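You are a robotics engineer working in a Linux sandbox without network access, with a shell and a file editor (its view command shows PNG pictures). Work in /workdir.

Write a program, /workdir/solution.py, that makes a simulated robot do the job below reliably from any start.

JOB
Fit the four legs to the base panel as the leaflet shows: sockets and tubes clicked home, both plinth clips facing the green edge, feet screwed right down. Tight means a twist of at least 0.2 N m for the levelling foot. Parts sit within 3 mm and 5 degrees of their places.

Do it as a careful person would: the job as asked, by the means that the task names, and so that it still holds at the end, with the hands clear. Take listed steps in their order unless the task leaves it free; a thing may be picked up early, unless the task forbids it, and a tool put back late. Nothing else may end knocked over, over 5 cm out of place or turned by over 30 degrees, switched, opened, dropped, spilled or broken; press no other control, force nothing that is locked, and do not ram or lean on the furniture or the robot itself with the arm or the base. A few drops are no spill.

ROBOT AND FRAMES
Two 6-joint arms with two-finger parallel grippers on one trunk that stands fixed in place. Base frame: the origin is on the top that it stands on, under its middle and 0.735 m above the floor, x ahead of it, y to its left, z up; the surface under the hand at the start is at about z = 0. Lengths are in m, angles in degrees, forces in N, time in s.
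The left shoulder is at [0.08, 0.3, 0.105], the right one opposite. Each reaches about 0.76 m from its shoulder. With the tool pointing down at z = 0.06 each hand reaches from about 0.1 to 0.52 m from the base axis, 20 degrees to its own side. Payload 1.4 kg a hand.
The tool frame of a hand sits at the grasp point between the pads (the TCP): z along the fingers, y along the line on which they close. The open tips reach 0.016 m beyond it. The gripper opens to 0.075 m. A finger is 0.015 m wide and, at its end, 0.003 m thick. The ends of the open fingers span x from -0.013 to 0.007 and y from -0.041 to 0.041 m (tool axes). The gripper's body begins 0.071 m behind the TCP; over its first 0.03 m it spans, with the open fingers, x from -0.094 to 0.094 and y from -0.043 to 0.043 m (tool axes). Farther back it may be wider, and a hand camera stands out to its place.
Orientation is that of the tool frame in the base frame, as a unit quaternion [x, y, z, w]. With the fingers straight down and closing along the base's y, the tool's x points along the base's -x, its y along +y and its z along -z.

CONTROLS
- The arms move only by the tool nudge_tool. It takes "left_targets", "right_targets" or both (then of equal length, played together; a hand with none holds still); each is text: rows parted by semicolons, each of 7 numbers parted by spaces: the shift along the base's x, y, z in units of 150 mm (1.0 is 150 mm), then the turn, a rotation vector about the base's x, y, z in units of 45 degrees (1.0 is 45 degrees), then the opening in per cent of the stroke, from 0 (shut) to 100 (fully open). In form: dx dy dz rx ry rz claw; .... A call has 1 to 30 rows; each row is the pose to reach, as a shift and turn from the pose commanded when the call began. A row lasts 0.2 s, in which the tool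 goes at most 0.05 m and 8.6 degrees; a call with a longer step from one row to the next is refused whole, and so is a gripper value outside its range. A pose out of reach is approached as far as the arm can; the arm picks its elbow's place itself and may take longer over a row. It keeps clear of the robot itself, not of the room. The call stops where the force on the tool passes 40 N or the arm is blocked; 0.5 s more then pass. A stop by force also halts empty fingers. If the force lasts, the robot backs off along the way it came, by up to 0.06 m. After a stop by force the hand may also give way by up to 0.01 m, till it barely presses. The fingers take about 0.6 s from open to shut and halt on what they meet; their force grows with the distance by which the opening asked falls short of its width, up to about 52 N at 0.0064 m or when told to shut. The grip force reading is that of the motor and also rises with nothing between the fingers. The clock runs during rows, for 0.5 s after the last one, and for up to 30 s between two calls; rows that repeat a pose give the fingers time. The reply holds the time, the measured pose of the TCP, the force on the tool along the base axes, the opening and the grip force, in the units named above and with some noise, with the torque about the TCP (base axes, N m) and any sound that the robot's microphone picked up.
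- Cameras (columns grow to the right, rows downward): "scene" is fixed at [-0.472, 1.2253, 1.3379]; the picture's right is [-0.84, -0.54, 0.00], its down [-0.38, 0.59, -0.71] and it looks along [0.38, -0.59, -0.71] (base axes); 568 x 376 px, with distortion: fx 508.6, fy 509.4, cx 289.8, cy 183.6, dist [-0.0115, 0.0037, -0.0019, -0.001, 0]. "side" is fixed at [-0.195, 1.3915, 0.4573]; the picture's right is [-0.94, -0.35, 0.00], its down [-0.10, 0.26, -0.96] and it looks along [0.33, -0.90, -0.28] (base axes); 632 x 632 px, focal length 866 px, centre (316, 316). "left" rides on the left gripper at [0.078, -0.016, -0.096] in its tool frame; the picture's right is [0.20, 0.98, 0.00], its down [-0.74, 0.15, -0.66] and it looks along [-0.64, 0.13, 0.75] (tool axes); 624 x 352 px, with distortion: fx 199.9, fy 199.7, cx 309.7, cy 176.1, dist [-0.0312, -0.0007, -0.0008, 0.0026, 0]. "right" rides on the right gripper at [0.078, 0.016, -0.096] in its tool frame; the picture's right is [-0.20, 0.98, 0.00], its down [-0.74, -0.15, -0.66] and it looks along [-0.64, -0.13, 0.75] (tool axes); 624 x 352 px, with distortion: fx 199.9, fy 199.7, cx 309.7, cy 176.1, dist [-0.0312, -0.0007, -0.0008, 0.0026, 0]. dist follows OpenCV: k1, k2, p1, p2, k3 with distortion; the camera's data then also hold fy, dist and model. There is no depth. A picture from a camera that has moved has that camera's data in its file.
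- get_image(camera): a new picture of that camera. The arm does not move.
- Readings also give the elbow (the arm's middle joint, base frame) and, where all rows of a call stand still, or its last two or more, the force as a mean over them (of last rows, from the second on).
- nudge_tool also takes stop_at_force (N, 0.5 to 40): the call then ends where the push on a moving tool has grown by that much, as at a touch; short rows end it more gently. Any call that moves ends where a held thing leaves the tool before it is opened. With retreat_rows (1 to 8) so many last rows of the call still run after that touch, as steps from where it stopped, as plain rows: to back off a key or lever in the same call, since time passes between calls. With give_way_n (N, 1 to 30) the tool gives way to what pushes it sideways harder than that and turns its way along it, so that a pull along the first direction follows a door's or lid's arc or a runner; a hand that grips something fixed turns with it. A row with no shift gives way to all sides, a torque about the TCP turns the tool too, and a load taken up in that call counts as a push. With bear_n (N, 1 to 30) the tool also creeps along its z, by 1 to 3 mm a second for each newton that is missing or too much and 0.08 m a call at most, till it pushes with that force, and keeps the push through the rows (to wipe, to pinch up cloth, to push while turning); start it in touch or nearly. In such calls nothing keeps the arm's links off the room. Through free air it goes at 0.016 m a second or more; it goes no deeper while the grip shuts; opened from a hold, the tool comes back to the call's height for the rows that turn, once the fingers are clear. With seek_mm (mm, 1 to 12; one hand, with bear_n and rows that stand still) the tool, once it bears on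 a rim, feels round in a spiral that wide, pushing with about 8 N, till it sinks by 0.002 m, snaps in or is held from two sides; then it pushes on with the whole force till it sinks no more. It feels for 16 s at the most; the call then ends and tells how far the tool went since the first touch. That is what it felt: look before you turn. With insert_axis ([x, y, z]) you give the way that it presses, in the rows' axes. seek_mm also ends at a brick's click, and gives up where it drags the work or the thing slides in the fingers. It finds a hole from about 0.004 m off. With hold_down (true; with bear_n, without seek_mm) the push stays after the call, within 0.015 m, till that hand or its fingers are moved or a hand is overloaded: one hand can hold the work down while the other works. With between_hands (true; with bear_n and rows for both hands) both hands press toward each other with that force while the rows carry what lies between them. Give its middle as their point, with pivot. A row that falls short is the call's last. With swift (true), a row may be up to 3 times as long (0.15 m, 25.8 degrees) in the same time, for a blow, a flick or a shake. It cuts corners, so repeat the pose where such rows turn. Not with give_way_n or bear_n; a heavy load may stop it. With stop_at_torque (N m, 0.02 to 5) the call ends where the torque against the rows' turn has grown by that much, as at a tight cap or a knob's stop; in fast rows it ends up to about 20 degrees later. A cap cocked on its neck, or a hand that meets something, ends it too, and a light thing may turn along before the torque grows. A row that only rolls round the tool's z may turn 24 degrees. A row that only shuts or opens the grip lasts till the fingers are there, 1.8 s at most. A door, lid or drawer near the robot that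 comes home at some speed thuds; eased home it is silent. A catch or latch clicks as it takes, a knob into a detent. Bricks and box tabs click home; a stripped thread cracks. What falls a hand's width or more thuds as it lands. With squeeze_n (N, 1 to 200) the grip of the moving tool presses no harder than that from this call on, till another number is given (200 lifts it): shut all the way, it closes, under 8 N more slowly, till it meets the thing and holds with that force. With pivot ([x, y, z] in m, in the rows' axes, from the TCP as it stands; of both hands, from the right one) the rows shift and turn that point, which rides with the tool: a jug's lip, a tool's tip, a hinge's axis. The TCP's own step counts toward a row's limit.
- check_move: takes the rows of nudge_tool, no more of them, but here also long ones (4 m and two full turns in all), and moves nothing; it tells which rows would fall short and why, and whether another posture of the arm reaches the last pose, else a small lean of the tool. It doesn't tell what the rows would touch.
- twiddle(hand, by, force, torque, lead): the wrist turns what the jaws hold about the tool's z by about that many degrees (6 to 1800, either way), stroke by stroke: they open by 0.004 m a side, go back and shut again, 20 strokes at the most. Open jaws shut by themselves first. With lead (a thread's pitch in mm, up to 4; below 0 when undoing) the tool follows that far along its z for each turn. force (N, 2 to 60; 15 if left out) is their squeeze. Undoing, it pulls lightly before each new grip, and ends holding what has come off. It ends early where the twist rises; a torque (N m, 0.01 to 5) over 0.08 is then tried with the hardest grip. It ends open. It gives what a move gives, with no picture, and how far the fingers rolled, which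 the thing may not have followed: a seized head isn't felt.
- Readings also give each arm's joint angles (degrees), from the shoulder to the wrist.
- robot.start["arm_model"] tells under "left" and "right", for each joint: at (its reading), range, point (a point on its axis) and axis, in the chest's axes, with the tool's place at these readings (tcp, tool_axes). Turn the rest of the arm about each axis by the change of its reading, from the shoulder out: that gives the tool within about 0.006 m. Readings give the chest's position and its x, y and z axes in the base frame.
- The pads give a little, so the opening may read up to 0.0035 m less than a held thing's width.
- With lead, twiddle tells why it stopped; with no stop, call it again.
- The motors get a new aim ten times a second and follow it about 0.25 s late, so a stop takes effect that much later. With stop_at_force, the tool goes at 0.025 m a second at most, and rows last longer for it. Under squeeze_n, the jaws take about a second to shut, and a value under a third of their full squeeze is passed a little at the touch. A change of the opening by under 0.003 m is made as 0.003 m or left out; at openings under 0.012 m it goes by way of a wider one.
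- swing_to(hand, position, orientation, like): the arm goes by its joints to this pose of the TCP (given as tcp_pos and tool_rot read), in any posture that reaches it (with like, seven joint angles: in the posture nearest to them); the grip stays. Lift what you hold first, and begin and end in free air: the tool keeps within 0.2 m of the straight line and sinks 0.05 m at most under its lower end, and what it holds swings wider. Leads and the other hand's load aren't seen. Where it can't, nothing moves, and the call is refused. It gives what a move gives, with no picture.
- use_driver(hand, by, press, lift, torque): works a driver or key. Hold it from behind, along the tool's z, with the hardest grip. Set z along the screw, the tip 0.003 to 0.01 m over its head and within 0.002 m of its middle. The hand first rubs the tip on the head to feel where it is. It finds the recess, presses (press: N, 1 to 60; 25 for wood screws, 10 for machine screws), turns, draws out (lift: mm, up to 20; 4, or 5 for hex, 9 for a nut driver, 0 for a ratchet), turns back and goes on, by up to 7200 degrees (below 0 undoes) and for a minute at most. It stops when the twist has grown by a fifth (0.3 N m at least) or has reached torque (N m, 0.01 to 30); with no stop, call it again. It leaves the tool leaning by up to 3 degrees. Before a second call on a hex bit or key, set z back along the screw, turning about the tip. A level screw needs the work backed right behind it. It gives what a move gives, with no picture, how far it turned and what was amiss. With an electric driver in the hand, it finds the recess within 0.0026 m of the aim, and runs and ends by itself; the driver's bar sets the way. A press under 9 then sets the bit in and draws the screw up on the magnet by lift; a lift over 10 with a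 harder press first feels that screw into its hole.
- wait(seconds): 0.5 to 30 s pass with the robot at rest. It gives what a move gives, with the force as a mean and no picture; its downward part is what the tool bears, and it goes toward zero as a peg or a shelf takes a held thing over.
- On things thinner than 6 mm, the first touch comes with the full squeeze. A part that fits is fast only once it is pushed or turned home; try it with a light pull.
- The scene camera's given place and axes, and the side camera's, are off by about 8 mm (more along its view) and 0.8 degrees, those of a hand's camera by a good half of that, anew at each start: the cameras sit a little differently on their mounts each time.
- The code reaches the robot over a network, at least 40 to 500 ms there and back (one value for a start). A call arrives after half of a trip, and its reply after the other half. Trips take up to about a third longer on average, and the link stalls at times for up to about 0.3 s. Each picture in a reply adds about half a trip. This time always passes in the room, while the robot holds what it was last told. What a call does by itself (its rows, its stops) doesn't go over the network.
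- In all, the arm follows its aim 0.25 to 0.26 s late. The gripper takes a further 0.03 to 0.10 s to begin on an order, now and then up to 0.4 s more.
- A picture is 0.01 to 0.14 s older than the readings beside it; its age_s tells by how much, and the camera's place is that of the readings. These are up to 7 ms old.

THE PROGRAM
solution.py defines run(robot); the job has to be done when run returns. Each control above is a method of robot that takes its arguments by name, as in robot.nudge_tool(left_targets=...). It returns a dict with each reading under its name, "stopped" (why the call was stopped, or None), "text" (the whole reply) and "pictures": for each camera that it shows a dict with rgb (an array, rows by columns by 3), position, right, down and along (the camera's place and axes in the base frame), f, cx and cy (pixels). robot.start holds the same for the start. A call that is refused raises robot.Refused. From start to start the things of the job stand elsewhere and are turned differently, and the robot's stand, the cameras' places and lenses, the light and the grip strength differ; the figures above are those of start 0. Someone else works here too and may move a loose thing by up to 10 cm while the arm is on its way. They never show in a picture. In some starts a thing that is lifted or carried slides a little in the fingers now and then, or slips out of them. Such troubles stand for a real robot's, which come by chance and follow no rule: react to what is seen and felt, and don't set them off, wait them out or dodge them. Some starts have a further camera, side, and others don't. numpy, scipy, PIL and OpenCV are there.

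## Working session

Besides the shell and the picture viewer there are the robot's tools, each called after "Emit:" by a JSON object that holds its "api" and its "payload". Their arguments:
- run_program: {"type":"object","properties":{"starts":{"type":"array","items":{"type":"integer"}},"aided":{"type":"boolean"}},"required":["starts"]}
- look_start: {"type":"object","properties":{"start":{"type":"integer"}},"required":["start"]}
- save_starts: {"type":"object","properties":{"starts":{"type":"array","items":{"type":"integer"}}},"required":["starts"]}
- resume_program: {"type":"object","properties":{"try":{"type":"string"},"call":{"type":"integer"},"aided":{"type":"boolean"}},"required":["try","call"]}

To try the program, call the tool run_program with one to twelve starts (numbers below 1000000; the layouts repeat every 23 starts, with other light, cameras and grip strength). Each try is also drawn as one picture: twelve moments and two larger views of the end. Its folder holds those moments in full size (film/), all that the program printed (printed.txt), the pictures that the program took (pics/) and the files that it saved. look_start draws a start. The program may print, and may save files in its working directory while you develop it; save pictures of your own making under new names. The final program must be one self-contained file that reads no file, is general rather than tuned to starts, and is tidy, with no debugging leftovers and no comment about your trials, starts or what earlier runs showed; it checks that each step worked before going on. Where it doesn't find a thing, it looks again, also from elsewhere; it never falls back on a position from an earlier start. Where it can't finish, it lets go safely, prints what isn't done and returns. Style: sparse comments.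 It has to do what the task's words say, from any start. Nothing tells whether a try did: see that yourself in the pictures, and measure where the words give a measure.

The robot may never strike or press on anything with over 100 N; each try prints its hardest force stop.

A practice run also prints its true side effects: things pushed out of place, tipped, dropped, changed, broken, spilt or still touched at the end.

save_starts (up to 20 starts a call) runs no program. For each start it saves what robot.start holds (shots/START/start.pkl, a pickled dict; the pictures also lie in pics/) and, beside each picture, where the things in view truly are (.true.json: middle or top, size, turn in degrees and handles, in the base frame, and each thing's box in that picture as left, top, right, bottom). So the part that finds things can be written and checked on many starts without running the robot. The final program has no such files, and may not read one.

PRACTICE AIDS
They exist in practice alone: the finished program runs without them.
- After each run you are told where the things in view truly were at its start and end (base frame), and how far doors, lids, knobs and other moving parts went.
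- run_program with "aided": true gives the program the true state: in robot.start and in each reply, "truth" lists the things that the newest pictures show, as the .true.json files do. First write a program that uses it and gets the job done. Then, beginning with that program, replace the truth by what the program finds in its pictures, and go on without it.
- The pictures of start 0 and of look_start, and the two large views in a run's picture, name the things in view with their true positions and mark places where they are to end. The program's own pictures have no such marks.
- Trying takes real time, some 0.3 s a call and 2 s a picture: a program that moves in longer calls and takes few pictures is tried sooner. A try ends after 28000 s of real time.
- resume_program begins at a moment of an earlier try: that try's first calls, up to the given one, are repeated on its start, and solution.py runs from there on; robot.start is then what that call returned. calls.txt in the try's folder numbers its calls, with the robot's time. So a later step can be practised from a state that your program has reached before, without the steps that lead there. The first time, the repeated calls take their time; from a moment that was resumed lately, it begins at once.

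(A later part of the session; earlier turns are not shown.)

```bash
cd /workdir/dev; cat world.py find.py
```

```text
# What is known of the arms and the parts

class Belief:
    """One covariance over the errors of both arms' geometry and of the places of all things."""
    size = 80 + 6 * 40

    def __init__(self):
        self.P = np.zeros((self.size, self.size))
        self.members = []

    def join(self, member, sigma):
        taken = np.zeros(self.size + 1, bool)
        for m in self.members:
            taken[m.slot] = True
        start = next(i for i in range(self.size) if not taken[i:i + len(sigma)].any())
        member.slot, member.belief = slice(start, start + len(sigma)), self
        self.members.append(member)
        self.reset(member.slot, sigma)

    def reset(self, slot, sigma):
        self.P[slot], self.P[:, slot] = 0, 0
        self.P[slot, slot] = np.diag(np.square(sigma))

    def learn(self, A, H, g):
        """Take in a measurement of A @ error, with information matrix H and gradient g."""
        PA = self.P @ A.T
        M = np.linalg.inv(np.eye(len(H)) + H @ A @ PA)
        self.P -= PA @ M @ H @ PA.T
        self.P = (self.P + self.P.T) / 2
        step = PA @ M @ g
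        for m in self.members:
            m.correct(step[m.slot])


def spread(xy, z, tilt, yaw):
    return np.array([xy, xy, z, tilt * DEG, tilt * DEG, yaw * DEG])


class Thing:
    """A part, placed in the frame of its parent: the room (None), another thing or a hand."""

    def __init__(self, kind, T, parent=None):
        self.kind, self.shape, self.T, self.parent, self.below = kind, SHAPES[kind], T, parent, []

    @property
    def pose(self):
        return self.T if self.parent is None else self.parent.pose @ self.T

    def correct(self, d):
        if d.any():
            self.T = pose(nudge(d)[:3, :3] @ self.T[:3, :3], self.T[:3, 3] + d[:3])

    def jacobian(self):
        J = np.zeros((6, Belief.size)) if self.parent is None else self.parent.jacobian()
        J[:, self.slot] = adjoint((np.eye(4) if self.parent is None else self.parent.pose) @ shift(self.T[:3, 3]))
        return J

    def unrest(self):
        """How far a part that lies loose may be from its guessed pose."""
        return spread(0.003, 0.0004, 1.5 if 0.1 < abs(self.T[2, 2]) < 0.98 else 0.3, 5)

    def loosen(self, sigma):
        self.belief.P[self.slot, self.slot] += np.diag(np.square(sigma))

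    def attach(self, parent):
        """From now on the thing moves with this parent."""
        before, T = self.jacobian(), self.pose
        self.parent, self.T = parent, T if parent is None else inv(parent.pose) @ T
        after = self.jacobian()
        own = after[:, self.slot].copy()
        after[:, self.slot] = 0
        A, P = np.linalg.solve(own, before - after), self.belief.P
        rows = A @ P
        P[self.slot], P[:, self.slot] = rows, rows.T
        P[self.slot, self.slot] = rows @ A.T

    def bind(self, rows, misses, sigmas):
        """Take it as measured that rows @ (shift and turn in the parent's frame) = misses."""
        A = np.zeros((len(rows), Belief.size))
        A[:, self.slot] = rows
        H = np.diag(np.array(sigmas) ** -2.0)
        self.belief.learn(A, H, H @ misses)


class Linkage:
    """Where a hand and its camera truly are, given the joint readings."""
    OFFSET, LASH, FLEX, JITTER, BASE, MOUNT = (slice(a, b) for a, b in ((0, 6), (6, 12), (12, 18), (18, 24), (24, 30), (30, 36)))
    JITTER_SIGMA = np.array([0.06, 0.05, 0.05, 0.1, 0.08, 0.08]) * DEG

    def __init__(self, hand, belief):
        self.hand = hand
        self.x = np.r_[np.zeros(6), np.array([-0.14, -0.04, -0.02, -0.02, -0.08, -0.05, 0, 0.04, 0.05, 0.45, 0.45, 0]) * DEG,
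                       np.zeros(18)]
        self.doubt = np.r_[np.array([0.8, 0.8, 0.8, 2.2, 1.6, 3, *[0.05] * 6, 0, 0.03, 0.03, 0.25, 0.25, 0]) * DEG,
                           self.JITTER_SIGMA, spread(0.006, 0.003, 0.8, 0), spread(0.003, 0.003, 0.3, 0.3)]
        belief.join(self, self.doubt)
        self.q, self.lean, self.load = np.zeros(6), np.zeros(6), np.zeros(6)

    def correct(self, d):
        self.x += d

    def moved(self, q, lean):
        self.q, self.lean = q, lean
        self.x[self.JITTER] = 0
        self.belief.reset(slice(self.slot.start + self.JITTER.start, self.slot.start + self.JITTER.stop), self.JITTER_SIGMA)

    def stand(self):
        b = shift(arm_base(self.hand))
        return b @ nudge(self.x[self.BASE]) @ inv(b)

    def sag(self, q):
        return self.x[self.OFFSET] + self.x[self.FLEX] * weight_torque(*chain(self.hand, q))

    def angles(self):
        return self.q + self.sag(self.q) + self.x[self.LASH] * self.lean + self.x[self.JITTER] + self.x[self.FLEX] * self.load

    @property
    def pose(self):
        return self.stand() @ fk(self.hand, self.angles())

    @property
    def mount(self):
        return camera_mount(self.hand) @ nudge(self.x[self.MOUNT])

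    @property
    def camera(self):
        return self.pose @ self.mount

    def readings_for(self, T):
        """The joint readings at which the tool truly is at T."""
        q = ik(self.hand, inv(self.stand()) @ T)
        return q - self.sag(q - self.x[self.OFFSET])

    def frames(self, q):
        """The true tool pose and joint places for the readings q."""
        T, at, _ = chain(self.hand, q + self.sag(q))
        return self.stand() @ T, apply(self.stand(), at)

    def jacobian(self, camera=False):
        T, at, axes = chain(self.hand, self.angles())
        turn = adjoint(self.stand()) @ np.r_[np.cross(at, axes).T, axes.T]
        J = np.zeros((6, Belief.size))
        J[:, self.slot] = np.c_[turn, turn * self.lean, turn * (weight_torque(T, at, axes) + self.load), turn,
                                adjoint(shift(arm_base(self.hand))), adjoint(self.camera) * camera]
        return J


def covariance_root(S):
    w, V = np.linalg.eigh(S)
    return V * np.sqrt(np.maximum(w, 0))


class Fit:
    """The best match of a thing's outline in one picture, within what is known of its place."""

    def __init__(self, shot, link, thing, others, rng):
        self.quality, self.count, self.sound = 0.0, 0, False
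        C = inv(link.camera)
        X = C @ thing.pose
        rest = [(o.shape, C @ o.pose) for o in others]
        e = outline(shot, thing.shape, X, rest)
        if len(e.Q) < 12:
            return
        self.A = adjoint(C) @ (thing.jacobian() - link.jacobian(camera=True))
        S = self.A @ link.belief.P @ self.A.T
        L = covariance_root(S)
        z = np.zeros(6)
        if ((e.J @ L) ** 2).sum(1).mean() > 1.3 ** 2:
            z = L @ search([e.group(L, 70, thing.shape.contrast)], rng)[0]
        for reach, scale in ((3.0, 1.5), (2.5, 1.0), (2.0, 0.7), (2.0, 0.6)):
            e = outline(shot, thing.shape, nudge(z) @ X, rest)
            if len(e.Q) < 12:
                return
            off, rise = e.find(reach)
            off += thing.shape.bias
            w = np.minimum(rise / 0.12, 1) ** 2 / (1 + (off / scale) ** 2) ** 2
            w /= 0.3 ** 2 * (1 + w.sum() / 30)
            J = np.c_[e.J, np.ones(len(w))]
            H, g = J.T @ (J * w[:, None]), J.T @ (w * off)
            H[6, 6] += 1 / 0.15 ** 2
            self.H = H[:6, :6] - np.outer(H[:6, 6], H[:6, 6]) / H[6, 6]
            self.g = g[:6] - H[:6, 6] * g[6] / H[6, 6] + self.H @ z
            pull = np.linalg.solve(np.eye(6) + self.H @ S, self.g)
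            last, z = z, S @ pull
        good = (rise > 0.04) & (np.abs(off - e.J @ (z - last)) < 0.8)
        self.edges, self.good, self.count, self.quality, self.surprise = e, good, len(good), good.mean(), np.sqrt(max(pull @ z, 0))
        self.sound = self.count > (30 if thing.kind == 'panel' else 15) and self.quality > 0.6 and self.surprise < 5


CELL = 0.0025
GRID = np.stack(np.meshgrid(np.arange(-0.05, 0.8, CELL), np.arange(-0.65, 0.8, CELL), indexing='ij'), -1)
PANEL_TOP = 0.018


def cell_of(xy):
    return tuple(np.moveaxis(np.clip(((xy - GRID[0, 0]) / CELL + 0.5).astype(int), 0, np.array(GRID.shape[:2]) - 1), -1, 0))


def top_view(shot, camera, image, z, grid=GRID):
    """The image laid on the level plane at height z, and where it is valid."""
    Q = apply(inv(camera), np.dstack([grid, np.full(grid.shape[:2], z)]))
    valid = shot.sees(Q.reshape(-1, 3)).reshape(Q.shape[:2])
    return cv2.remap(image, shot.project(Q).astype(np.float32), None, cv2.INTER_LINEAR), valid


def panel_guess(shot, camera):
    """A score and a rough pose for the best white square with a green edge."""
    rgb, valid = top_view(shot, camera, shot.rgb, PANEL_TOP, GRID[::2, ::2])
    if valid.sum() < 2000:
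        return 0.0, None
    tone = np.log(rgb + 8.0)
    tone -= np.median(tone[valid], 0)
    white = cv2.erode(np.clip(tone.min(2) / 0.2, -1, 1).astype(np.float32), np.ones((2, 2))) * valid
    green = np.clip((tone[..., 1] - tone[..., 0] - 0.1) / 0.15, 0, 1).astype(np.float32) * valid
    green = cv2.dilate(green, np.ones((5, 5)))
    cells = np.stack(np.meshgrid(*[np.arange(-48, 49) * 2 * CELL] * 2, indexing='ij'), -1)
    best = 0.0, None
    for yaw in np.arange(0, 360, 6) * DEG:
        u, v = np.moveaxis(cells @ rz(yaw)[:2, :2], 2, 0)
        size = np.maximum(np.abs(u), np.abs(v))
        inside, around, edge = size < 0.12, (size > 0.14) & (size < 0.17), (np.abs(u + 0.133) < 0.004) & (np.abs(v) < 0.13)
        score = (cv2.filter2D(white, -1, inside / inside.sum() - 0.6 * around / around.sum(), borderType=cv2.BORDER_CONSTANT) +
                 cv2.filter2D(green, -1, edge / edge.sum() - 2.0 * inside / inside.sum(), borderType=cv2.BORDER_CONSTANT))
        at = np.unravel_index(score.argmax(), score.shape)
        if score[at] > best[0]:
            best = score[at], pose(rz(yaw), [*GRID[::2, ::2][at], PANEL_TOP])
    return best


def mosaic(views):
    """Brightness seen from above, 1 on the bare table, and how well each cell was seen."""
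    total, weights = 0, 1e-6
    for shot, C in views:
        value, valid = top_view(shot, C, shot.rgb.max(2).astype(np.float32), 0.019)
        d2 = ((GRID - C[:2, 3]) ** 2).sum(2) + C[2, 3] ** 2
        w = valid * (C[2, 3] ** 2 / d2) ** 3 / d2
        if w.max() > 0.3:
            total, weights = total + w * value / np.median(value[w > 0.1 * w.max()]), weights + w
    return np.where(weights > 0.1, total / weights, 1).astype(np.float32), weights


def litter(views, known):
    """Distance from each cell to the nearest coloured thing, such as a wooden block."""
    total, weights = 0, 1e-6
    for shot, C in views:
        rgb, valid = top_view(shot, C, shot.rgb, 0.018)
        d2 = ((GRID - C[:2, 3]) ** 2).sum(2) + C[2, 3] ** 2
        w = valid * (C[2, 3] ** 2 / d2) ** 3 / d2
        if w.max() > 0.3:
            tone = np.log(rgb + np.float32(25))
            tone -= np.median(tone[w > 0.1 * w.max()], 0)
            total, weights = total + w * (np.ptp(tone, axis=2) > 0.2) * (tone.max(2) > -0.45), weights + w
    coloured = cv2.morphologyEx((total / weights > 0.5).astype(np.uint8), cv2.MORPH_OPEN, np.ones((3, 3)))
    return cv2.distanceTransform((1 - coloured) * ~known, cv2.DIST_L2, 5) * CELL


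def peaks(score, least, apart):
    n = int(2 * apart / CELL) | 1
    found = []
    for at in sorted(np.argwhere((score >= cv2.dilate(score, np.ones((5, 5)))) & (score > least)), key=lambda at: -score[tuple(at)]):
        if all(np.abs(at - other).max() > n // 2 for other in found):
            found.append(at)
    return [tuple(at) for at in found]


def sightings(views, allowed):
    """Rough guesses from the view from above: lists of (kind, pose) that may explain one spot."""
    bright, _ = mosaic(views)
    dark = np.clip((0.72 - bright) / 0.2, 0, 1)
    cells = np.stack(np.meshgrid(*[np.arange(-28, 29) * CELL] * 2, indexing='ij'), -1)
    r = np.linalg.norm(cells, axis=2)

    def contrast(image, inside, around, weight):
        return cv2.filter2D(image, -1, inside / inside.sum() - weight * around / around.sum()) * allowed

    for at in peaks(contrast(dark, r < 0.022, (r > 0.036) & (r < 0.046), 0.7), 0.4, 0.015)[:30]:
        x, y = GRID[at]
        yield ([(kind, shift([x, y, z])) for kind, z in (('foot', 0.021), ('socket', 0.022), ('socket', 0.028), ('tube', 0.0535))] +
               [('socket', pose(rz(a) @ ry(27.5 * DEG), [x, y, 0.022])) for a in np.arange(0, 360, 45) * DEG])
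    yaws, scores = np.arange(0, 180, 7.5) * DEG, []
    for yaw in yaws:
        u, v = np.abs(np.moveaxis(cells @ rz(yaw)[:2, :2], 2, 0))
        scores.append(contrast(dark, (u < 0.05) & (v < 0.013), (u < 0.066) & (v < 0.03) & ((u > 0.058) | (v > 0.022)), 0.7))
    for at in peaks(np.max(scores, 0), 0.55, 0.015)[:20]:
        yaw = yaws[np.argmax([s[at] for s in scores])]
        yield [('tube', pose(rz(yaw + flip) @ ry(np.pi / 2), [*GRID[at], 0.017])) for flip in (0, np.pi)]
    yaws, scores = np.arange(0, 360, 15) * DEG, []
    pale = np.clip(bright, 0.5, 1.3)
    for yaw in yaws:
        u, v = np.moveaxis(cells @ rz(yaw)[:2, :2], 2, 0)
        v = np.abs(v)
        face = (np.abs(r - 0.0192) < 0.002) | ((u > 0.019) & (u < 0.035) & (v < 0.007)) | ((np.abs(u - 0.0335) < 0.002) & (v < 0.023))
        shade = (r < 0.017) + 0.8 * ((u > 0.012) & (u < 0.032) & (v < 0.021) & (r > 0.021)) + 0.3 * (np.abs(r - 0.0235) < 0.003)
        scores.append(likeness(pale, cv2.GaussianBlur(-np.minimum(shade, 1) * ~face, (0, 0), 0.6), (r < 0.027) | ((u > 0) & (u < 0.04) & (v < 0.026))))
    for at in peaks(np.max(scores, 0) * allowed, 0.6, 0.015)[:6]:
        yield [('clip', pose(rz(yaws[np.argmax([s[at] for s in scores])]), [*GRID[at], 0.009]))]


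def likeness(image, pattern, window):
    """Normalised correlation with the pattern inside the window."""
    w = window / window.sum()
    pattern = (pattern - (pattern * w).sum()) * window
    variance = cv2.filter2D(image * image, -1, w) - cv2.filter2D(image, -1, w) ** 2
    return cv2.filter2D(image, -1, pattern * w) / np.sqrt((np.maximum(variance, 0) + 0.03 ** 2) * (pattern ** 2 * w).sum())


def judge(views, kind, T, others, sigma, rng):
    """Slide and turn a guess on the table to where it best fits all views; gives its score and pose."""
    groups = []
    for shot, C in views:
        back = inv(C)
        e = outline(shot, SHAPES[kind], back @ T, [(o.shape, back @ o.pose) for o in others])
        if len(e.Q) >= 12:
            groups.append(e.group(adjoint(back @ shift(T[:3, 3])) * sigma, 36, SHAPES[kind].contrast))
    if not groups:
        return 0.0, T
    x, score = search([(s, uv, n, flow[..., sigma > 0]) for s, uv, n, flow in groups], rng, 150)
    d = np.zeros(6)
    d[sigma > 0] = x * sigma[sigma > 0]
    return score + 0.2 * (kind == 'clip'), pose(nudge(d)[:3, :3] @ T[:3, :3], T[:3, 3] + d[:3])


def best_views(views, p, most=5):
    rated = []
    for shot, C in views:
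        d = C[:3, 3] - p
        seen = shot.sees(apply(inv(C), p + 0.02 * ring(8))).mean()
        rated.append(seen ** 2 * d[2] / np.linalg.norm(d) ** 2.5)
    return [views[i] for i in np.argsort(rated)[::-1][:most] if rated[i] > 0.25 * max(rated) > 0]


def detect(views, allowed, ground, others, rng):
    """(score, kind, pose) of the parts seen, best first, no two in one place."""
    rated = []
    for guesses in sightings(views, allowed):
        guesses = [(kind, shift(ground[cell_of(T[:2, 3])] * EZ) @ T) for kind, T in guesses]
        near = best_views(views, guesses[0][1][:3, 3])
        tried = sorted([(*judge(near[:3], kind, T, others, spread(0.006, 0, 0, 10), rng), kind) for kind, T in guesses], key=lambda t: -t[0])
        rated += [(*judge(near, kind, T, others, spread(0.002, 0, 0, 6), rng), kind) for score, T, kind in tried[:4] if score > 0.15]
    found = []
    for score, T, kind in sorted(rated, key=lambda t: -t[0]):
        if score > 0.56 and all(clearance(kind, T, k, U) > -0.008 for _, k, U in found):
            found.append((score, kind, T))
    return found


def beads(kind, T):
    """Centres and the radius of spheres that roughly fill a part."""
    if kind == 'tube':
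        return apply(T, np.linspace(-0.04, 0.04, 7)[:, None] * EZ), 0.017
    return T[None, :3, 3], 0.025


def clearance(kind, T, other, U):
    (a, ra), (b, rb) = beads(kind, T), beads(other, U)
    return np.linalg.norm((a[:, None] - b)[..., :2], axis=2).min() - ra - rb
```

```bash
cd /workdir/dev; cat arm.py room.py
```

```text
# Moving an arm

STIFFNESS = np.array([80, 80, 80, 10, 10, 10.0])
STROKE, MOST_OVERREACH = 0.075, 0.124
SUBSETS = [[j for j in range(6) if n >> j & 1] for n in range(1, 64)]
MAST = Shape([(0.03, -0.1, 0.7), (0.052, -0.1, 0.075)])
SHOULDER = Shape([(0.04, -0.11, 0.0)], [([-0.041, -0.105, -0.11], [0.041, 0.105, -0.045])])


def link_balls(at):
    """Balls along the upper arm, the forearm and the wrist."""
    s, e, w, c = (at[..., i:i + 1, :] for i in range(1, 5))
    t = np.linspace(0.25, 1, 4)[:, None]
    return np.concatenate([s + t * (e - s), e + t * (w - e), c], -2)


def elbow_room(hand, Q):
    """How far each row of joints is from where the robot would stop the arm to spare its own body."""
    T, at, _ = chain(hand, Q)
    balls = np.vstack([hand_balls(hand, STROKE)[:-7:3], hand_balls(hand, STROKE)[-7:-2]])
    P, radius = apply(T, balls[:, :3]), balls[:, 3]
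    s, upper = at[:, 1:2], at[:, 2:3] - at[:, 1:2]
    t = np.clip(((P - s) * upper).sum(2) / UPPER ** 2, 0, 1)
    least = (np.linalg.norm(P - s - t[..., None] * upper, axis=2) - 0.048 + 0.03 * t - radius).min(1)
    P, radius = np.concatenate([P, link_balls(at)[:, 4:]], 1), np.r_[radius, [0.04] * 5]
    for shape, origin in ((MAST, 0), *((SHOULDER, arm_base(side)) for side in SIGN)):
        least = np.minimum(least, (shape.distance(P - origin) - radius).min(1))
    return least


class Halted(Exception):
    """A step did not work out."""


class Stopped(Halted):
    """The robot cut a move short."""


class Arm(Linkage):
    def __init__(self, robot, hand, belief):
        super().__init__(hand, belief)
        self.robot, self.opening, self.squeeze, self.held, self.heard = robot, STROKE, None, None, ''
        self.q = read_joints(hand, robot.start[hand + '_joint angles'])
        self.aim, self.in_step, self.low = self.q, False, False
        self.take(robot.start)

    def take(self, reply):
        q = read_joints(self.hand, reply[self.hand + '_joint angles'])
        T = fk(self.hand, q)
        J = point_jacobian(self.hand, q, T[:3, 3])[:3]
        q = q + J.T @ np.linalg.solve(J @ J.T + 0.25 ** 2 * np.eye(3), reply[self.hand + '_tcp_pos'] - T[:3, 3])
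        step = q - self.q
        self.drift = np.abs(step).max()
        self.moved(q, np.where(np.abs(step) > 2 * DEG, np.tanh((self.aim - q) / (0.1 * DEG)),
                               np.clip(self.lean + (np.abs(step) > 0.1 * DEG) * step / (0.15 * DEG), -1, 1)))
        self.force = np.array(reply.get(self.hand + '_mean force', reply[self.hand + '_force']), float)
        self.torque = np.array(reply[self.hand + '_torque'], float)
        self.width = reply[self.hand + '_finger_gap']
        self.heard += reply['text']
        self.reply = reply

    def wait(self, seconds=0.5):
        self.take(self.robot.wait(seconds=seconds))

    def swing(self, q):
        """Go by an absolute order, which also tells exactly what the arm is aiming at."""
        T = fk(self.hand, q)
        reply = self.robot.swing_to(hand=self.hand, position=T[:3, 3].tolist(), orientation=Rot.from_matrix(T[:3, :3]).as_quat().tolist())
        self.aim, self.in_step = q, not reply['stopped']
        self.take(reply)

    def play(self, aims, openings=None, **options):
        """One row for each of these joint aims."""
        openings = [self.opening] * len(aims) if openings is None else openings
        if self.squeeze:
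            options['squeeze_n'], self.squeeze = self.squeeze, None
        for i in range(0, len(aims), 30):
            before = self.aim
            T0, T = fk(self.hand, before), fk(self.hand, np.array(aims[i:i + 30]))
            rows = np.c_[(T[:, :3, 3] - T0[:3, 3]) / 0.15, Rot.from_matrix(T[:, :3, :3] @ T0[:3, :3].T).as_rotvec(degrees=True) / 45,
                         np.clip(np.array(openings[i:i + 30]) / STROKE * 100, 0, 100)]
            reply = self.robot.nudge_tool(**{self.hand + '_targets': '; '.join(' '.join('%.5f' % v for v in r) for r in rows)}, **options)
            self.aim, self.opening = aims[i + len(T) - 1], openings[i + len(T) - 1]
            self.take(reply)
            short = re.search(r'out of reach.*?row (\d+)', reply['text'])
            if reply['stopped'] or short:
                self.aim, self.in_step = self.q if reply['stopped'] else [before, *aims[i:]][int(short[1]) - 1], False
                raise Stopped('the %s arm: %s' % (self.hand, reply['stopped'] or 'out of reach'))

    def rows(self, aims, speed=1.0, start=None):
        """Rows along straight joint paths through the aims."""
        rows, q = [], self.aim if start is None else start
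        for goal in aims:
            T = fk(self.hand, np.linspace(q, goal, 41))
            turn = Rot.from_matrix(T[1:, :3, :3] @ np.swapaxes(T[:-1, :3, :3], 1, 2)).magnitude()
            most = max(np.linalg.norm(np.diff(T[:, :3, 3], axis=0), axis=1).max() / 0.048, turn.max() / (8.4 * DEG))
            rows += list(np.linspace(q, goal, 1 + max(1, int(np.ceil(40 * most / speed))))[1:])
            q = goal
        return rows

    def friction(self, q):
        """How far each joint comes to rest behind its aim."""
        weight = np.abs(weight_torque(*chain(self.hand, q)))
        return (np.array([0.27, 0.25, 0.3, 0.6, 0.6, 0.6]) + np.array([0, 0.11, 0.12, 0.45, 0, 0]) * weight) * DEG

    def slack(self, share):
        """The present aim, eased so that no joint is about to slip."""
        band = share * self.friction(self.q)
        return self.q + np.clip(self.aim - self.q, -band, band)

    def lead(self, path):
        """Aims that make the joints pass along the path in spite of friction."""
        steps = np.diff([self.q, *path], axis=0)
        return [np.clip(q + self.friction(q) * np.tanh(d / (0.4 * DEG)), LOW - DEG, HIGH + DEG) for q, d in zip(path, steps)]

    def follow(self, path, speed=1.0, **options):
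        rows = self.rows(self.lead(path), speed)
        self.play(rows + rows[-1:], **options)

    def grip(self, opening, squeeze=None):
        self.squeeze = squeeze
        self.play([self.aim] * 2, [opening] * 2)

    def line(self, start, end, step=0.015):
        """Joint path along the straight line between two true tool poses."""
        d = twist(inv(start) @ end)
        n = int(np.ceil(max(np.linalg.norm(d[:3]) / step, np.linalg.norm(d[3:]) / (8 * DEG), 1)))
        return self.readings_for(np.array([start @ nudge(d * k / n) for k in range(1, n + 1)]))

    def jacobian_at(self, point):
        return point_jacobian(self.hand, self.angles(), apply(inv(self.stand()), point))

    def slide(self, goal, speed=0.4):
        path = self.line(self.pose, goal)
        if not np.isfinite(path).all():
            raise Halted('the %s arm cannot reach there' % self.hand)
        self.follow(path, speed)

    def align(self, frame, goal, tolerance, hover=None, tries=12):
        """Bring a frame of the hand to the goal, moving the few joints that do it best; gives the number of moves.

        With hover it stays that much higher, at the place from which the shoulder alone lowers it onto the goal."""
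        W = adjoint(pose(goal[:3, :3].T)) / tolerance[:, None]
        for moves in range(tries):
            T = self.pose @ frame
            e, J = np.r_[goal[:3, 3] - T[:3, 3], twist(goal @ inv(T))[3:]], self.jacobian_at(T[:3, 3])
            if hover:
                slide = J[:, 1] / J[2, 1] - np.eye(6)[2]
                e, J = e - slide * e[2] + hover * np.eye(6)[2], J - np.outer(slide, J[2])
            e, J = W @ e, W @ J
            note('  align', e, (self.aim - self.q) / DEG)
            if np.abs(e).max() < 1:
                return moves
            options = []
            for joints in SUBSETS:
                A = J[:, joints]
                d = np.linalg.solve(A.T @ A + np.eye(len(joints)) / (4 * DEG) ** 2, A.T @ e)
                options.append((((e - A @ d) ** 2).sum() + ((A * 0.17 * DEG) ** 2).sum() + ((d / (4 * DEG)) ** 2).sum(), joints, d))
            _, joints, d = min(options, key=lambda o: o[0])
            lag, band = self.aim - self.q, self.friction(self.q)
            aim = self.slack(0.4)
            aim[joints] = self.q[joints] + d + np.sign(d) * np.clip(np.sign(d) * lag[joints], band[joints], 2.2 * band[joints])
            if margin(aim) < -DEG:
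                break
            self.play(self.rows([aim]) + [aim])
        return tries

    def sink(self, point, depth):
        """Lower the point with the shoulder alone."""
        aim = self.slack(0.25)
        self.play([aim])
        aim = aim.copy()
        aim[1] = self.q[1] - depth / self.jacobian_at(point)[2, 1] + self.friction(self.q)[1]
        self.play(self.rows([aim], 0.1) + [aim] * 2)

    def pushing(self, q, point, force, torque=(0, 0, 0)):
        """The aim at which the joints, standing at q, press with this force at the point."""
        J = point_jacobian(self.hand, q + self.sag(q), apply(inv(self.stand()), point))
        return q + J.T @ np.r_[force, torque] / STIFFNESS

    def bear(self, q, point, force, speed=0.2):
        """Press down toward the joints q, but no harder than the robot allows; gives the force that was asked."""
        aims = np.linspace(self.q, self.pushing(q, point, -force * EZ), 41)
        k = np.flatnonzero(self.allowed(aims)).max(initial=0)
        self.play(self.rows([aims[k]], speed) + [aims[k]] * 2)
        return force * k / 40

    def allowed(self, aims):
        near = np.linalg.norm(fk(self.hand, aims)[:, :3, 3] - fk(self.hand, self.q)[:3, 3], axis=1) < MOST_OVERREACH
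        return near & (elbow_room(self.hand, aims) > 0.002) & (margin(aims) > -1.5 * DEG)

    def look(self):
        for _ in range(3):
            self.wait()
            if self.drift < 0.17 * DEG:
                break
        shot = Shot(self.robot.get_image(camera=self.hand)['pictures'][self.hand])
        shot.arm, shot.joints = self, (self.q, self.lean)
        unsure = np.sqrt(np.diag(self.belief.P)[self.slot][self.MOUNT][:3].max())
        for P in (finger_points(self.width, -1), finger_points(self.width, 1), rail_points(self.width) - [0, 0, 0.008]):
            shot.hide(apply(inv(self.mount), P), int(2 + 2500 * unsure))
        self.blinkers = shot
        return shot


# Keeping clear

LEAFLET = Shape(boxes=[([0, -0.205, -0.02], [0.025, 0.215, 0.305]), ([0, -0.14, -0.02], [0.1, 0.15, 0.26]), ([0, -1.0, -0.02], [0.1, -0.54, 0.33])])
LEAFLET_ON_PANEL = pose(ry(20 * DEG), [0.162, 0, -PANEL_TOP])
SURROUNDINGS = Shape(boxes=[([0.37, -2, -0.1], [1, 2, 0.22]), ([-0.2, -1.2, -0.1], [0.16, -0.64, 0.05]), ([-0.3, 0.8, -0.1], [0.4, 1.3, 0.3])])

def part_balls(kind):
    shape = SHAPES[kind]
    P = [r * ring(10) + z * EZ for r, z0, z1 in shape.cylinders for z in np.linspace(z0, z1, 2 + int((z1 - z0) / 0.025))]
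    P += [np.array(np.meshgrid(*box.T)).reshape(3, -1).T for box in shape.boxes]
    return np.c_[np.vstack(P), np.zeros(len(np.vstack(P)))]


class Room:
    def __init__(self, arms):
        self.arms, self.panel, self.parts, self.floor = arms, None, [], 0.11
        self.litter = np.ones(GRID.shape[:2], np.float32)

    def on_panel(self, grid):
        return np.moveaxis((grid - self.panel.T[:2, 3]) @ self.panel.T[:2, :2], -1, 0)

    def table(self, inset=0.0):
        """The cells round the panel where loose parts may lie."""
        u, v = self.on_panel(GRID)
        inside = (u < 0.35 - inset) & (np.abs(v) < 0.6 - 2 * inset) & (GRID[..., 0] > 0.02 + 2 * inset)
        return inside & ~((u > 0.14 - inset) & (np.abs(v) < 0.2 + inset)) & (np.maximum(np.abs(u), np.abs(v)) > 0.145 + inset)

    def clearance(self, arm, Q, opening, load=None, skip=(), resting=False):
        """Least distance of the hand and forearm from anything for each row of joints; load is (kind, pose in the hand)."""
        T, at = arm.frames(np.asarray(Q))
        balls = hand_balls(arm.hand, opening)
        if load:
            carried = part_balls(load[0])
            balls = np.vstack([balls, np.c_[apply(load[1], carried[:, :3]), carried[:, 3]]])
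        P = np.concatenate([link_balls(at)[:, 4:], apply(T, balls[:, :3])], 1)
        radius = np.r_[[0.04] * 5, balls[:, 3]]
        scale = np.where(radius == 0, 4.0 if resting else 1.0, 1.0)
        D = np.minimum(scale * (P[..., 2] - self.floor), np.hypot(self.litter[cell_of(P[..., :2])], scale * np.maximum(P[..., 2] - PANEL_TOP, 0)))
        things = [(MAST, np.eye(4)), (SHOULDER, shift(arm_base(arm.hand)))] if load else []
        if self.panel:
            things += [(SURROUNDINGS, self.panel.T), (LEAFLET, self.panel.T @ LEAFLET_ON_PANEL)]
        for shape, U in things:
            D = np.minimum(D, shape.distance(apply(inv(U), P)))
        for part in self.parts:
            if part not in skip and part is not arm.held:
                U = part.pose
                near = ((P - U[:3, 3]) ** 2).sum(2) < 0.13 ** 2
                D[near] = np.minimum(D[near], part.shape.distance(apply(inv(U), P[near])))
        least = (D - radius).min(1)
        other = next(a for a in self.arms if a is not arm)
        U, joints = other.frames(other.q)
        centres = np.vstack([link_balls(joints), apply(U, np.array([[-0.04, 0, -0.11], [-0.03, 0, -0.04], [0.05, 0, -0.1], [0, 0, 0]]))])
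        few = np.r_[np.arange(5), np.arange(5, P.shape[1], 5), np.flatnonzero(radius > 0.02)]
        least = np.minimum(least, (np.linalg.norm(P[:, few, None] - centres, axis=3).min(2) - radius[few]).min(1) - 0.085)
        return np.minimum(least, elbow_room(arm.hand, np.asarray(Q)) - 0.004)

    def route(self, arm, goal, rng, start=None, opening=None, room=0.02):
        """Joint waypoints to the goal that keep clear of everything, or None."""
        start = arm.q if start is None else start
        load = arm.held and (arm.held.kind, arm.held.T)
        opening = max(arm.width, arm.opening) if opening is None else opening
        ends = self.clearance(arm, [start, goal], opening, load)

        def free(a, b):
            n = 2 + int(np.abs((b - a) * [0.5, 0.5, 0.45, 0.25, 0.2, 0.12]).sum() / 0.025)
            Q = np.linspace(a, b, n + 1)
            tcp = fk(arm.hand, Q)[:, :3, 3]
            need = np.min([c - 0.003 + 12 * room * np.linalg.norm(tcp - fk(arm.hand, q)[:3, 3], axis=1) for c, q in zip(ends, (start, goal))], 0)
            return all((self.clearance(arm, Q[k], opening, load) > np.minimum(need[k], room)).all() for k in (slice(2, None, 4), slice(None)) if len(Q[k]))

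        def lifted(q, by):
            return np.clip(q - by * np.array([0, 1, 0.3, -0.3, 0, 0]), LOW + 3 * DEG, HIGH - 3 * DEG)

        if free(start, goal):
            return [goal]
        for by in np.array([8, 16, 25, 36, 50]) * DEG:
            for path in ([lifted((start + goal) / 2, by)], [lifted(start, by)], [lifted(goal, by)], [lifted(start, by), lifted(goal, by)]):
                if all(free(a, b) for a, b in zip([start, *path], [*path, goal])):
                    return [*path, goal]
        trees = [[[start]], [[goal]]]
        for i in range(300):
            via = np.clip(lifted(start + rng.uniform(-0.1, 1.1) * (goal - start), rng.uniform(0, 45) * DEG) + rng.normal(0, 18 * DEG, 6),
                          LOW + 4 * DEG, HIGH - 4 * DEG)
            if self.clearance(arm, [via], opening, load)[0] < room:
                continue
            linked = []
            for tree in trees:
                near = [p for p in [tree[0], min(tree, key=lambda p: np.abs(p[-1] - via).sum())] if free(p[-1], via)]
                if near:
                    tree.append(near[0] + [via])
                    linked.append(tree[-1])
            if len(linked) == 2:
                return linked[0][1:] + linked[1][-2::-1]
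        return None
```

```bash
cd /workdir/dev; cat cell.py plan.py debug.py build.py
```

```text
# Looking round

FIRST_VIEWS = np.array([[25, -10, 100, 75, 40, -90], [0, 0, 85, 75, 40, -90], [-30, -5, 95, 75, 40, -90], [-35, -20, 100, 70, 0, 0]]) * DEG
PARKED = np.array([95, -15, 100, 80, 0, 0]) * DEG
COUNT = {'socket': 4, 'tube': 4, 'clip': 2, 'foot': 4}


def mirrored(arm, q):
    return q * np.array([-1, 1, 1, 1, -1, -1]) ** (arm.hand == 'right')


def sight(shot, C, cells):
    """How well a camera at each of the poses C sees each spot of the table."""
    Q = apply(inv(C), np.c_[cells, np.full(len(cells), 0.02)])
    d2 = (Q ** 2).sum(-1)
    return shot.sees(Q.reshape(-1, 3), 15).reshape(d2.shape) * (C[..., 2, 3, None] ** 2 / d2) ** 3 / d2


class Cell(Room):
    def __init__(self, robot):
        self.belief, self.rng, self.last_seen = Belief(), np.random.default_rng(0), {}
        super().__init__([Arm(robot, hand, self.belief) for hand in SIGN])

    def travel(self, arm, goal, opening=None):
        if not arm.in_step:
            arm.swing(np.clip(arm.q, LOW + DEG, HIGH - DEG))
        if opening is not None and abs(opening - arm.opening) > 0.002:
            arm.grip(opening)
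        path = self.route(arm, goal, self.rng) or self.route(arm, goal, self.rng, room=0.006)
        note('travel', arm.hand, goal / DEG, path and len(path))
        if path is None:
            raise Halted('the %s arm found no clear way' % arm.hand)
        arm.follow(path, 0.9)

    def park(self, arm):
        if np.abs(arm.q - mirrored(arm, PARKED)).max() > 10 * DEG:
            self.travel(arm, mirrored(arm, PARKED))

    def clear_for(self, arm):
        self.park(next(a for a in self.arms if a is not arm))

    def match(self, shot, things):
        """Learn from where the picture shows these things; gives their fits."""
        arm, fits = shot.arm, {}
        now = arm.q, arm.lean
        if shot.joints[0] is not arm.q:
            arm.moved(*shot.joints)
        for thing in things:
            if np.linalg.norm(thing.pose[:3, 3] - arm.camera[:3, 3]) < 0.6:
                fit = fits[thing] = Fit(shot, arm, thing, [o for o in self.parts if o is not thing], self.rng)
                if fit.sound:
                    self.belief.learn(fit.A, fit.H, fit.g)
        note('fits', shot, fits)
        if now[0] is not arm.q:
            arm.moved(*now)
        return fits

    def views(self, shots):
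        out = []
        for shot in shots:
            now = shot.arm.q, shot.arm.lean
            shot.arm.moved(*shot.joints)
            out.append((shot, shot.arm.camera))
            shot.arm.moved(*now)
        return out

    def calibrate(self, arm, shots):
        """Find the panel in the pictures and tie the arm's geometry to it."""
        guesses = [(*panel_guess(shot, C), shot, C) for shot, C in self.views(shots)]
        now = arm.q, arm.lean
        for score, T, shot, C in sorted(guesses, key=lambda g: -g[0]):
            if score > 1.2:
                if self.panel is None:
                    self.panel = Thing('panel', T)
                    self.belief.join(self.panel, spread(0.05, 0.0002, 0.02, 8))
                arm.moved(*shot.joints)
                H, back = np.diag(spread(0.012, 0.015, 6, 4) ** -2.0), inv(self.panel.T)
                self.belief.learn(adjoint(back) @ (self.panel.jacobian() - arm.jacobian(camera=True)), H, H @ twist(back @ arm.camera @ inv(C) @ T))
                arm.moved(*now)
                if any(fit.sound for fit in self.match(shot, [self.panel]).values()):
                    return sum(fit.sound for other in shots if other is not shot for fit in self.match(other, [self.panel]).values()) > 0
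        return False

    def scan(self, arm, cells, shots, most, need):
        """Take more pictures until these spots of the table are well seen."""
        Q = mirrored(arm, self.rng.uniform([-70, -25, 45, 45, -45, -110], [115, 55, 125, 84, 45, 110], (9000, 6)) * DEG)
        T = arm.frames(Q)[0]
        C = T @ arm.mount
        keep = np.flatnonzero((C[:, 2, 2] < -0.8) & (C[:, 2, 3] < 0.36) & (T[:, 2, 3] > 0.15))[:900]
        gains = sight(arm.blinkers, C[keep], cells)
        seen = sum(sight(shot, camera, cells) for shot, camera in self.views(shots)) + np.zeros(len(cells))
        for _ in range(most):
            gain = (np.sqrt(np.minimum(seen + gains, need)) - np.sqrt(np.minimum(seen, need))).mean(1) / np.sqrt(need)
            if gain.max() < 0.03:
                break
            for i in np.argsort(0.02 * np.abs(Q[keep] - arm.q).max(1) - gain / gain.max() * 0.2)[:60]:
                if self.clearance(arm, Q[keep[i]][None], arm.opening)[0] > 0.03 and self.route(arm, Q[keep[i]], self.rng):
                    self.travel(arm, Q[keep[i]])
                    shots.append(arm.look())
                    self.match(shots[-1], [self.panel])
                    seen += gains[i]
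                    break

    def add(self, kind, T):
        part = Thing(kind, T)
        self.belief.join(part, part.unrest())
        self.parts.append(part)
        return part

    def drop(self, part):
        """Forget a part that is not where it was thought to be."""
        self.last_seen[part.kind] = part.pose[:2, 3]
        self.parts.remove(part)
        self.belief.members.remove(part)

    def missing(self, kind):
        return COUNT[kind] - sum(p.kind == kind for p in self.parts)

    def over_panel(self):
        return np.abs(self.on_panel(GRID)).max(0) < 0.14

    def take_stock(self, views, area):
        """Check the loose parts in this area against the views, and add those that are new."""
        for part in [p for p in self.parts if p.parent is None and area[cell_of(p.T[:2, 3])]]:
            score = judge(best_views(views, part.T[:3, 3]), part.kind, part.T, [p for p in self.parts if p is not part], spread(0.002, 0, 0, 3), self.rng)[0]
            if 0 != score < 0.45:
                note('gone', part.kind, part.T[:3, 3], score)
                self.drop(part)
        for part in self.parts:
            area = area & (np.linalg.norm(GRID[:, :, None] - beads(part.kind, part.pose)[0][:, :2], axis=3).min(2) > 0.028)
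        new = []
        for score, kind, T in detect(views, area, PANEL_TOP * self.over_panel(), self.parts, self.rng):
            note('found', kind, score, T[:3, 3], T[:3, 2])
            if self.missing(kind) and all(clearance(kind, T, p.kind, p.pose) > -0.012 for p in self.parts):
                new.append(self.add(kind, T))
        return new

    def search(self, kind):
        """Look for a missing part, first near where one was last seen, then all over the table."""
        centre = self.last_seen.get(kind)
        for radius in (0.14, 0.3, 1.0) if centre is not None else (1.0, 1.0):
            distance = np.linalg.norm(GRID - (self.panel.T[:2, 3] if centre is None else centre), axis=2)
            area, shots = (self.table() | self.over_panel()) & (distance < radius), []
            nearest = np.linalg.norm(GRID - arm_base('left')[:2], axis=2) < np.linalg.norm(GRID - arm_base('right')[:2], axis=2) + 0.05
            for arm, share in zip(self.arms, (area & nearest, area & ~nearest)):
                if share.sum() > 0.2 * area.sum():
                    self.clear_for(arm)
                    self.scan(arm, GRID[::8, ::8][share[::8, ::8]], shots, 3 + int(4 * radius), 14.0)
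            new = self.take_stock(self.views(shots), area)
            for shot in shots:
                self.match(shot, new)
            if not self.missing(kind):
                return

    def survey(self):
        shots = []
        for arm in self.arms:
            T = fk(arm.hand, arm.q)
            arm.swing(ik(arm.hand, shift((0.14 - T[2, 3]) * EZ) @ T))
        for arm in self.arms:
            own = []
            for q in [*FIRST_VIEWS, *(FIRST_VIEWS[::-1] + np.array([-12, 0, 0, 0, 0, 10]) * DEG)]:
                self.travel(arm, mirrored(arm, q), 0.0)
                own.append(arm.look())
                if len(own) % len(FIRST_VIEWS) == 0 and self.calibrate(arm, own):
                    break
            else:
                raise Halted('the panel was not found')
            shots += own
            v = -SIGN[arm.hand] * self.on_panel(GRID)[1]
            self.scan(arm, GRID[::8, ::8][(self.table() & (v > 0) & (v < 0.52))[::8, ::8]], shots, 6, 9.0)
            self.park(arm)
        views = self.views(shots)
        self.litter = litter(views, self.over_panel())
        self.take_stock(views, self.table())
        for arm in self.arms:
            self.belief.reset(arm.slot, 0.5 * arm.doubt)
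        self.belief.reset(self.panel.slot, spread(0.002, 0.0002, 0.02, 0.5))
        for shot in shots:
            self.match(shot, [self.panel] + self.parts)
        self.floor = 0.0

    def observe(self, arm, first=()):
        """Take a picture and bring all that it shows up to date."""
        shot = arm.look()
        rest = sorted((p for p in self.parts if p not in first), key=lambda p: np.linalg.norm(p.pose[:3, 3] - arm.camera[:3, 3]))
        return self.match(shot, [self.panel, *rest[:8], *first])


# Choosing grasps

class Grasp:
    """The tool's pose in a part's frame, and the part's width between the pads."""

    def __init__(self, width, height, tilt, turn=0, back=0.0, ahead=0.0, gape=0.02, cost=0.0):
        self.T = shift(ahead * EX) @ pose(rz(turn * DEG)) @ pose(tool_rot(0, tilt * DEG), [-back, 0, height])
        self.width, self.opening, self.cost, self.tilt = width, min(width + gape, STROKE), cost, tilt


GRASPS = {'socket': [Grasp(0.043, 0.015, t, cost=(t < 0 or t > 45) * 2.0) for t in (-60, -45, -30, -15, 0, 10, 20, 30, 45, 60)],
          'tube': [Grasp(0.031, 0.038, t) for t in (0, 15, 30, 45)] +
                  [Grasp(w, h, t, back=np.sign(t) * 0.005, gape=0.016, cost=c + extra) for w, h, extra in ((0.034, 0.002, 0), (0.031, 0.036, 2))
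                   for t, c in ((60, 0), (70, 1), (90, 2), (-45, 0), (-55, 1), (-70, 2), (-90, 2), (-125, 2), (115, 2))],
          'clip': [Grasp(0.042, 0.012, t, turn + off, gape=0.016, cost=abs(off) / 10) for turn in (0, 180) for off in (0, -22, 22) for t in (-20, 0, 15, 30, 45)] +
                  [Grasp(0.056, 0.012, t, turn, ahead=0.007) for turn in (90, -90) for t in (-20, 0, 15, 30, 45)],
          'foot': [Grasp(0.0574, 0.017, t, cost=(t < 0) * 2.0) for t in (-30, -15, 0, 10, 20, 30, 40, 50)]}
RESTS = {'socket': [pose(rz(a) @ ry(27.5 * DEG), 0.022 * EZ) for a in np.arange(0, 360, 90) * DEG],
         'tube': [shift(0.0535 * EZ)] + [pose(rz(a) @ ry(np.pi / 2), 0.017 * EZ) for a in np.arange(0, 360, 45) * DEG],
         'clip': [pose(rz(a), 0.009 * EZ) for a in np.arange(0, 360, 30) * DEG],
         'foot': [shift(0.021 * EZ)]}
TURNS = pose(rz(np.arange(0, 360, 10) * DEG))
NEVER, REGRASP = 1000.0, 12.0


def raised(T, by):
    return shift(by * EZ) @ T


def backed(T, by):
    """The tool pose drawn back, half upward and half along the fingers."""
    return shift(by * unit(EZ - T[..., :3, 2])) @ T


def stances(room, arm, kind, poses, hold, opening, skip, low=0.0, high=0.03, push=0.0):
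    """The cost of having the tool at hold in the frame of a part, for each of its poses and each turn about its axis."""
    tool = np.array(poses)[:, None] @ TURNS[:1 if kind == 'clip' else None] @ hold
    cost = np.full(tool.shape[:2], NEVER)
    ok = (np.abs(tool[..., 2, 1]) < 0.55) & (tool[..., 2, 2] < -0.25)
    Q = arm.readings_for(np.array([raised(tool[ok], low), raised(tool[ok], high), backed(raised(tool[ok], low), 0.055)]))
    spare = margin(Q).min(0)
    Q, spare, ok[ok] = Q[:, spare > 3 * DEG], spare[spare > 3 * DEG], spare > 3 * DEG
    if ok.any():
        gap = room.clearance(arm, Q.reshape(-1, 6), opening, skip=skip, resting=True).reshape(3, -1).min(0)
        T, at, axes = chain(arm.hand, Q[0])
        levers = np.cross(axes, T[:, None, :3, 3] - at)[:, 3:, 2]
        cost[ok] = np.where(gap < 0.002, NEVER, (np.maximum(0.016 - gap, 0) / 0.005) ** 2 + (np.maximum(14 * DEG - spare, 0) / (6 * DEG)) ** 2 +
                            ((levers / 0.06) ** 2).sum(1) * (0.05 + push) + 0.2 * Q[0, :, 5] ** 2 + (T[:, 2, 1] / 0.25) ** 2)
    return cost


def pick_costs(room, arm, part, grasp, poses=None, push=0.0):
    return grasp.cost + stances(room, arm, part.kind, [part.pose] if poses is None else poses, grasp.T, grasp.opening, [part, *part.below], push=push)


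def seat_costs(room, arm, part, hold, opening, seat, low=None):
    return stances(room, arm, part.kind, [seat.pose], hold, opening, [part, *seat.below], seat.release if low is None else low, seat.entry + 0.025, seat.push)[0]


def sweep(costs):
    """The longest run of usable turns: the angle at its anticlockwise end, and its length."""
    ok = np.tile(costs < 20, 2)
    runs = [min(np.argmin(np.r_[ok[k + len(costs):k:-1], False]), 18) for k in range(len(costs))]
    k = int(np.argmax([n - 0.01 * np.roll(costs, -k - 1)[::-1][:n].sum() for k, n in enumerate(runs)]))
    return k * 10 * DEG, (runs[k] - 1) * 10 * DEG


def resting_places(room, part):
    """Poses in which the part could be put down for a fresh grip: mid-panel, and on bare table before each arm."""
    cells = GRID[::8, ::8]
    others = np.vstack([beads(p.kind, p.pose)[0][:, :2] for p in room.parts if p is not part] + [np.ones(2)])
    free = np.minimum(np.linalg.norm(cells[..., None, :] - others, axis=3).min(2) - 0.03, room.litter[::8, ::8] + 0.02)
    spots = [room.panel.T[:3, 3]] if np.linalg.norm(others - room.panel.T[:2, 3], axis=1).min() > 0.1 else []
    for arm in room.arms:
        reach = np.linalg.norm(cells - arm_base(arm.hand)[:2], axis=2)
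        score = np.where(room.table(0.07)[::8, ::8], np.minimum(free, 0.1) - 0.2 * np.abs(reach - 0.33), 0)
        for _ in range(2):
            at = np.unravel_index(score.argmax(), score.shape)
            if free[at] > (0.065 if part.kind == 'tube' else 0.045) and score[at] > 0:
                spots.append(np.r_[cells[at], 0])
            score[np.linalg.norm(cells - cells[at], axis=2) < 0.12] = 0
    return np.array([shift(p) @ rest for p in spots for rest in RESTS[part.kind]]).reshape(-1, 4, 4)


def detours(room, part, ways, direct):
    """Resting places with the cost still to come from each, and that cost for each way of holding the part."""
    poses = resting_places(room, part)
    there = np.array([pick_costs(room, arm, part, grasp, poses).min(1) for arm, grasp in ways])
    to_go, rest = direct, None
    for _ in range(3):
        rest = (there + to_go[:, None]).min(0, initial=NEVER) + REGRASP
        to_go = np.minimum(direct, (there + rest).min(1, initial=NEVER))
    return poses, rest, to_go

import pickle, traceback
np.set_printoptions(linewidth=250, suppress=True, precision=3)
DBG = dict(time=0.0, calls=0, pic=0, truth=[])
TRUE_NAME = {'socket': 'leg socket', 'tube': 'leg tube', 'foot': 'levelling foot', 'clip': 'plinth clip'}


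def fmt(a):
    if isinstance(a, (float, np.floating)):
        return '%.4g' % a
    if isinstance(a, np.ndarray):
        big = np.nanmax(np.abs(np.where(np.isfinite(a), a, 0)), initial=0) > 1.0001
        return str(np.round(a, 1 if big else 3).tolist()).replace(',', '').replace('1000.0', '-').replace('inf', '-')
    return str(a)


def note(tag, *args):
    if tag == 'fits':
        shot, fits = args
        im = cv2.resize(shot.rgb, None, fx=1.5, fy=1.5, interpolation=cv2.INTER_CUBIC)
        edge = cv2.morphologyEx(cv2.resize(shot.hidden, im.shape[1::-1], interpolation=cv2.INTER_NEAREST), cv2.MORPH_GRADIENT, np.ones((2, 2))) > 0
        im[edge] = (70, 70, 160)
        for f in fits.values():
            if f.count:
                for u, g in zip(f.edges.uv, f.good):
                    cv2.circle(im, tuple(np.round(((u + 0.5) * 1.5 - 0.5) * 16).astype(int).tolist()), 10, ((0, 255, 0) if f.sound else (255, 255, 0)) if g else (255, 0, 0), -1, cv2.LINE_AA, 4)
        DBG['pic'] += 1
        cv2.imwrite('v%03d.jpg' % DBG['pic'], im[:, :, ::-1], [cv2.IMWRITE_JPEG_QUALITY, 88])
        args = ['v%03d' % DBG['pic']] + ['%s%d/%.2f/%.1f%s' % (t.kind[0], f.count, f.quality, f.surprise, '' if f.sound else '!') for t, f in fits.items() if f.count]
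    if tag == 'checkpoint':
        with open('state%04d.pkl' % DBG['calls'], 'wb') as f:
            f.write(freeze(args[0]))
        args = []
    if tag == 'truth':
        arm, part = args
        near = [t for t in DBG['truth'] if t['name'] == TRUE_NAME[part.kind]]
        near.sort(key=lambda t: np.linalg.norm(np.array(t['centre']) - part.pose[:3, 3]))
        args = [part.pose[:3, 3]] + [(t['centre'], t['yaw'], t['tilt']) for t in near[:1]]
    with open('notes.txt', 'a') as f:
        f.write('%.0f #%d %s %s\n' % (DBG['time'], DBG['calls'], tag, ' '.join(fmt(a) for a in args)))


def freeze(job):
    import io, pickle, zlib
    named = {id(v): k for k, v in globals().items() if isinstance(v, type) and v.__module__ == Cell.__module__}
    named[id(type(job))] = 'JOB'
    named.update({id(v): 'SHAPES[%r]' % k for k, v in SHAPES.items()})

    class P(pickle.Pickler):
        def persistent_id(self, o):
            return 'ROBOT' if o is job.arms[0].robot else named.get(id(o))

        def reducer_override(self, o):
            if isinstance(o, Shot):
                return object.__new__, (Shot,), {k: v for k, v in vars(o).items() if k not in ('rgb', 'gray', 'slopes')}
            return (object.__new__, (type(o),), vars(o)) if id(type(o)) in named else NotImplemented
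    out = io.BytesIO()
    P(out).dump((job, dict(DBG)))
    return zlib.compress(out.getvalue())


def thaw(blob, robot):
    import io, pickle, zlib

    class U(pickle.Unpickler):
        def persistent_load(self, name):
            return robot if name == 'ROBOT' else eval(name)
    job, dbg = U(io.BytesIO(zlib.decompress(blob))).load()
    DBG.update(dbg)
    return job


class Tap:
    def __init__(self, robot):
        self.robot, self.start = robot, robot.start
        self.Refused = robot.Refused

    def __getattr__(self, name):
        def call(**kw):
            r = getattr(self.robot, name)(**kw)
            DBG['calls'] += 1
            with open('replies.pkl', 'ab') as f:
                pickle.dump((DBG['calls'], name, kw, {k: ({c: {a: b for a, b in p.items() if a != 'rgb'} for c, p in v.items()} if k == 'pictures' else v) for k, v in r.items() if k != 'truth' or name == 'get_image'}), f)
            DBG['time'] = r.get('time', DBG['time'])
            DBG['truth'] = r.get('truth') or DBG['truth']
            odd = [t for t in r['text'].split('\n') if not t.startswith(('left', 'right', 'time', 'chest', 'truth', 'stops so')) and name != 'get_image']
            if odd:
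                note('said', odd)
            return r
        return call


_run, JOB = run, Job


def run(robot):
    try:
        if 'STATE' in globals():
            import base64
            tap = Tap(robot)
            job = thaw(base64.b64decode(STATE), tap)
            globals()['Job'] = lambda robot: job
            _run(tap)
        else:
            _run(Tap(robot))
    except Exception:
        note('crash', traceback.format_exc())
        print(traceback.format_exc()[-400:])
    note('end')
import sys,re
mods='kin vis shapes world find arm room cell plan job'.split()
s=''.join(open('/workdir/dev/%s.py'%m).read() for m in mods)
if 'final' in sys.argv:
    s=''.join(l for l in s.splitlines(True) if not l.strip().startswith('note('))
else:
    s+=open('/workdir/dev/debug.py').read()
    for a in sys.argv[1:]:
        if a.endswith('.pkl'):
            import base64;s+='\nSTATE=%r\n'%base64.b64encode(open(a,'rb').read());continue
        s+='\n'+(open(a).read() if a.endswith('.py') else a)+'\n'
compile(s,'solution.py','exec')
open('/workdir/solution.py','w').write(s)
print(len(s.splitlines()),'lines')
```

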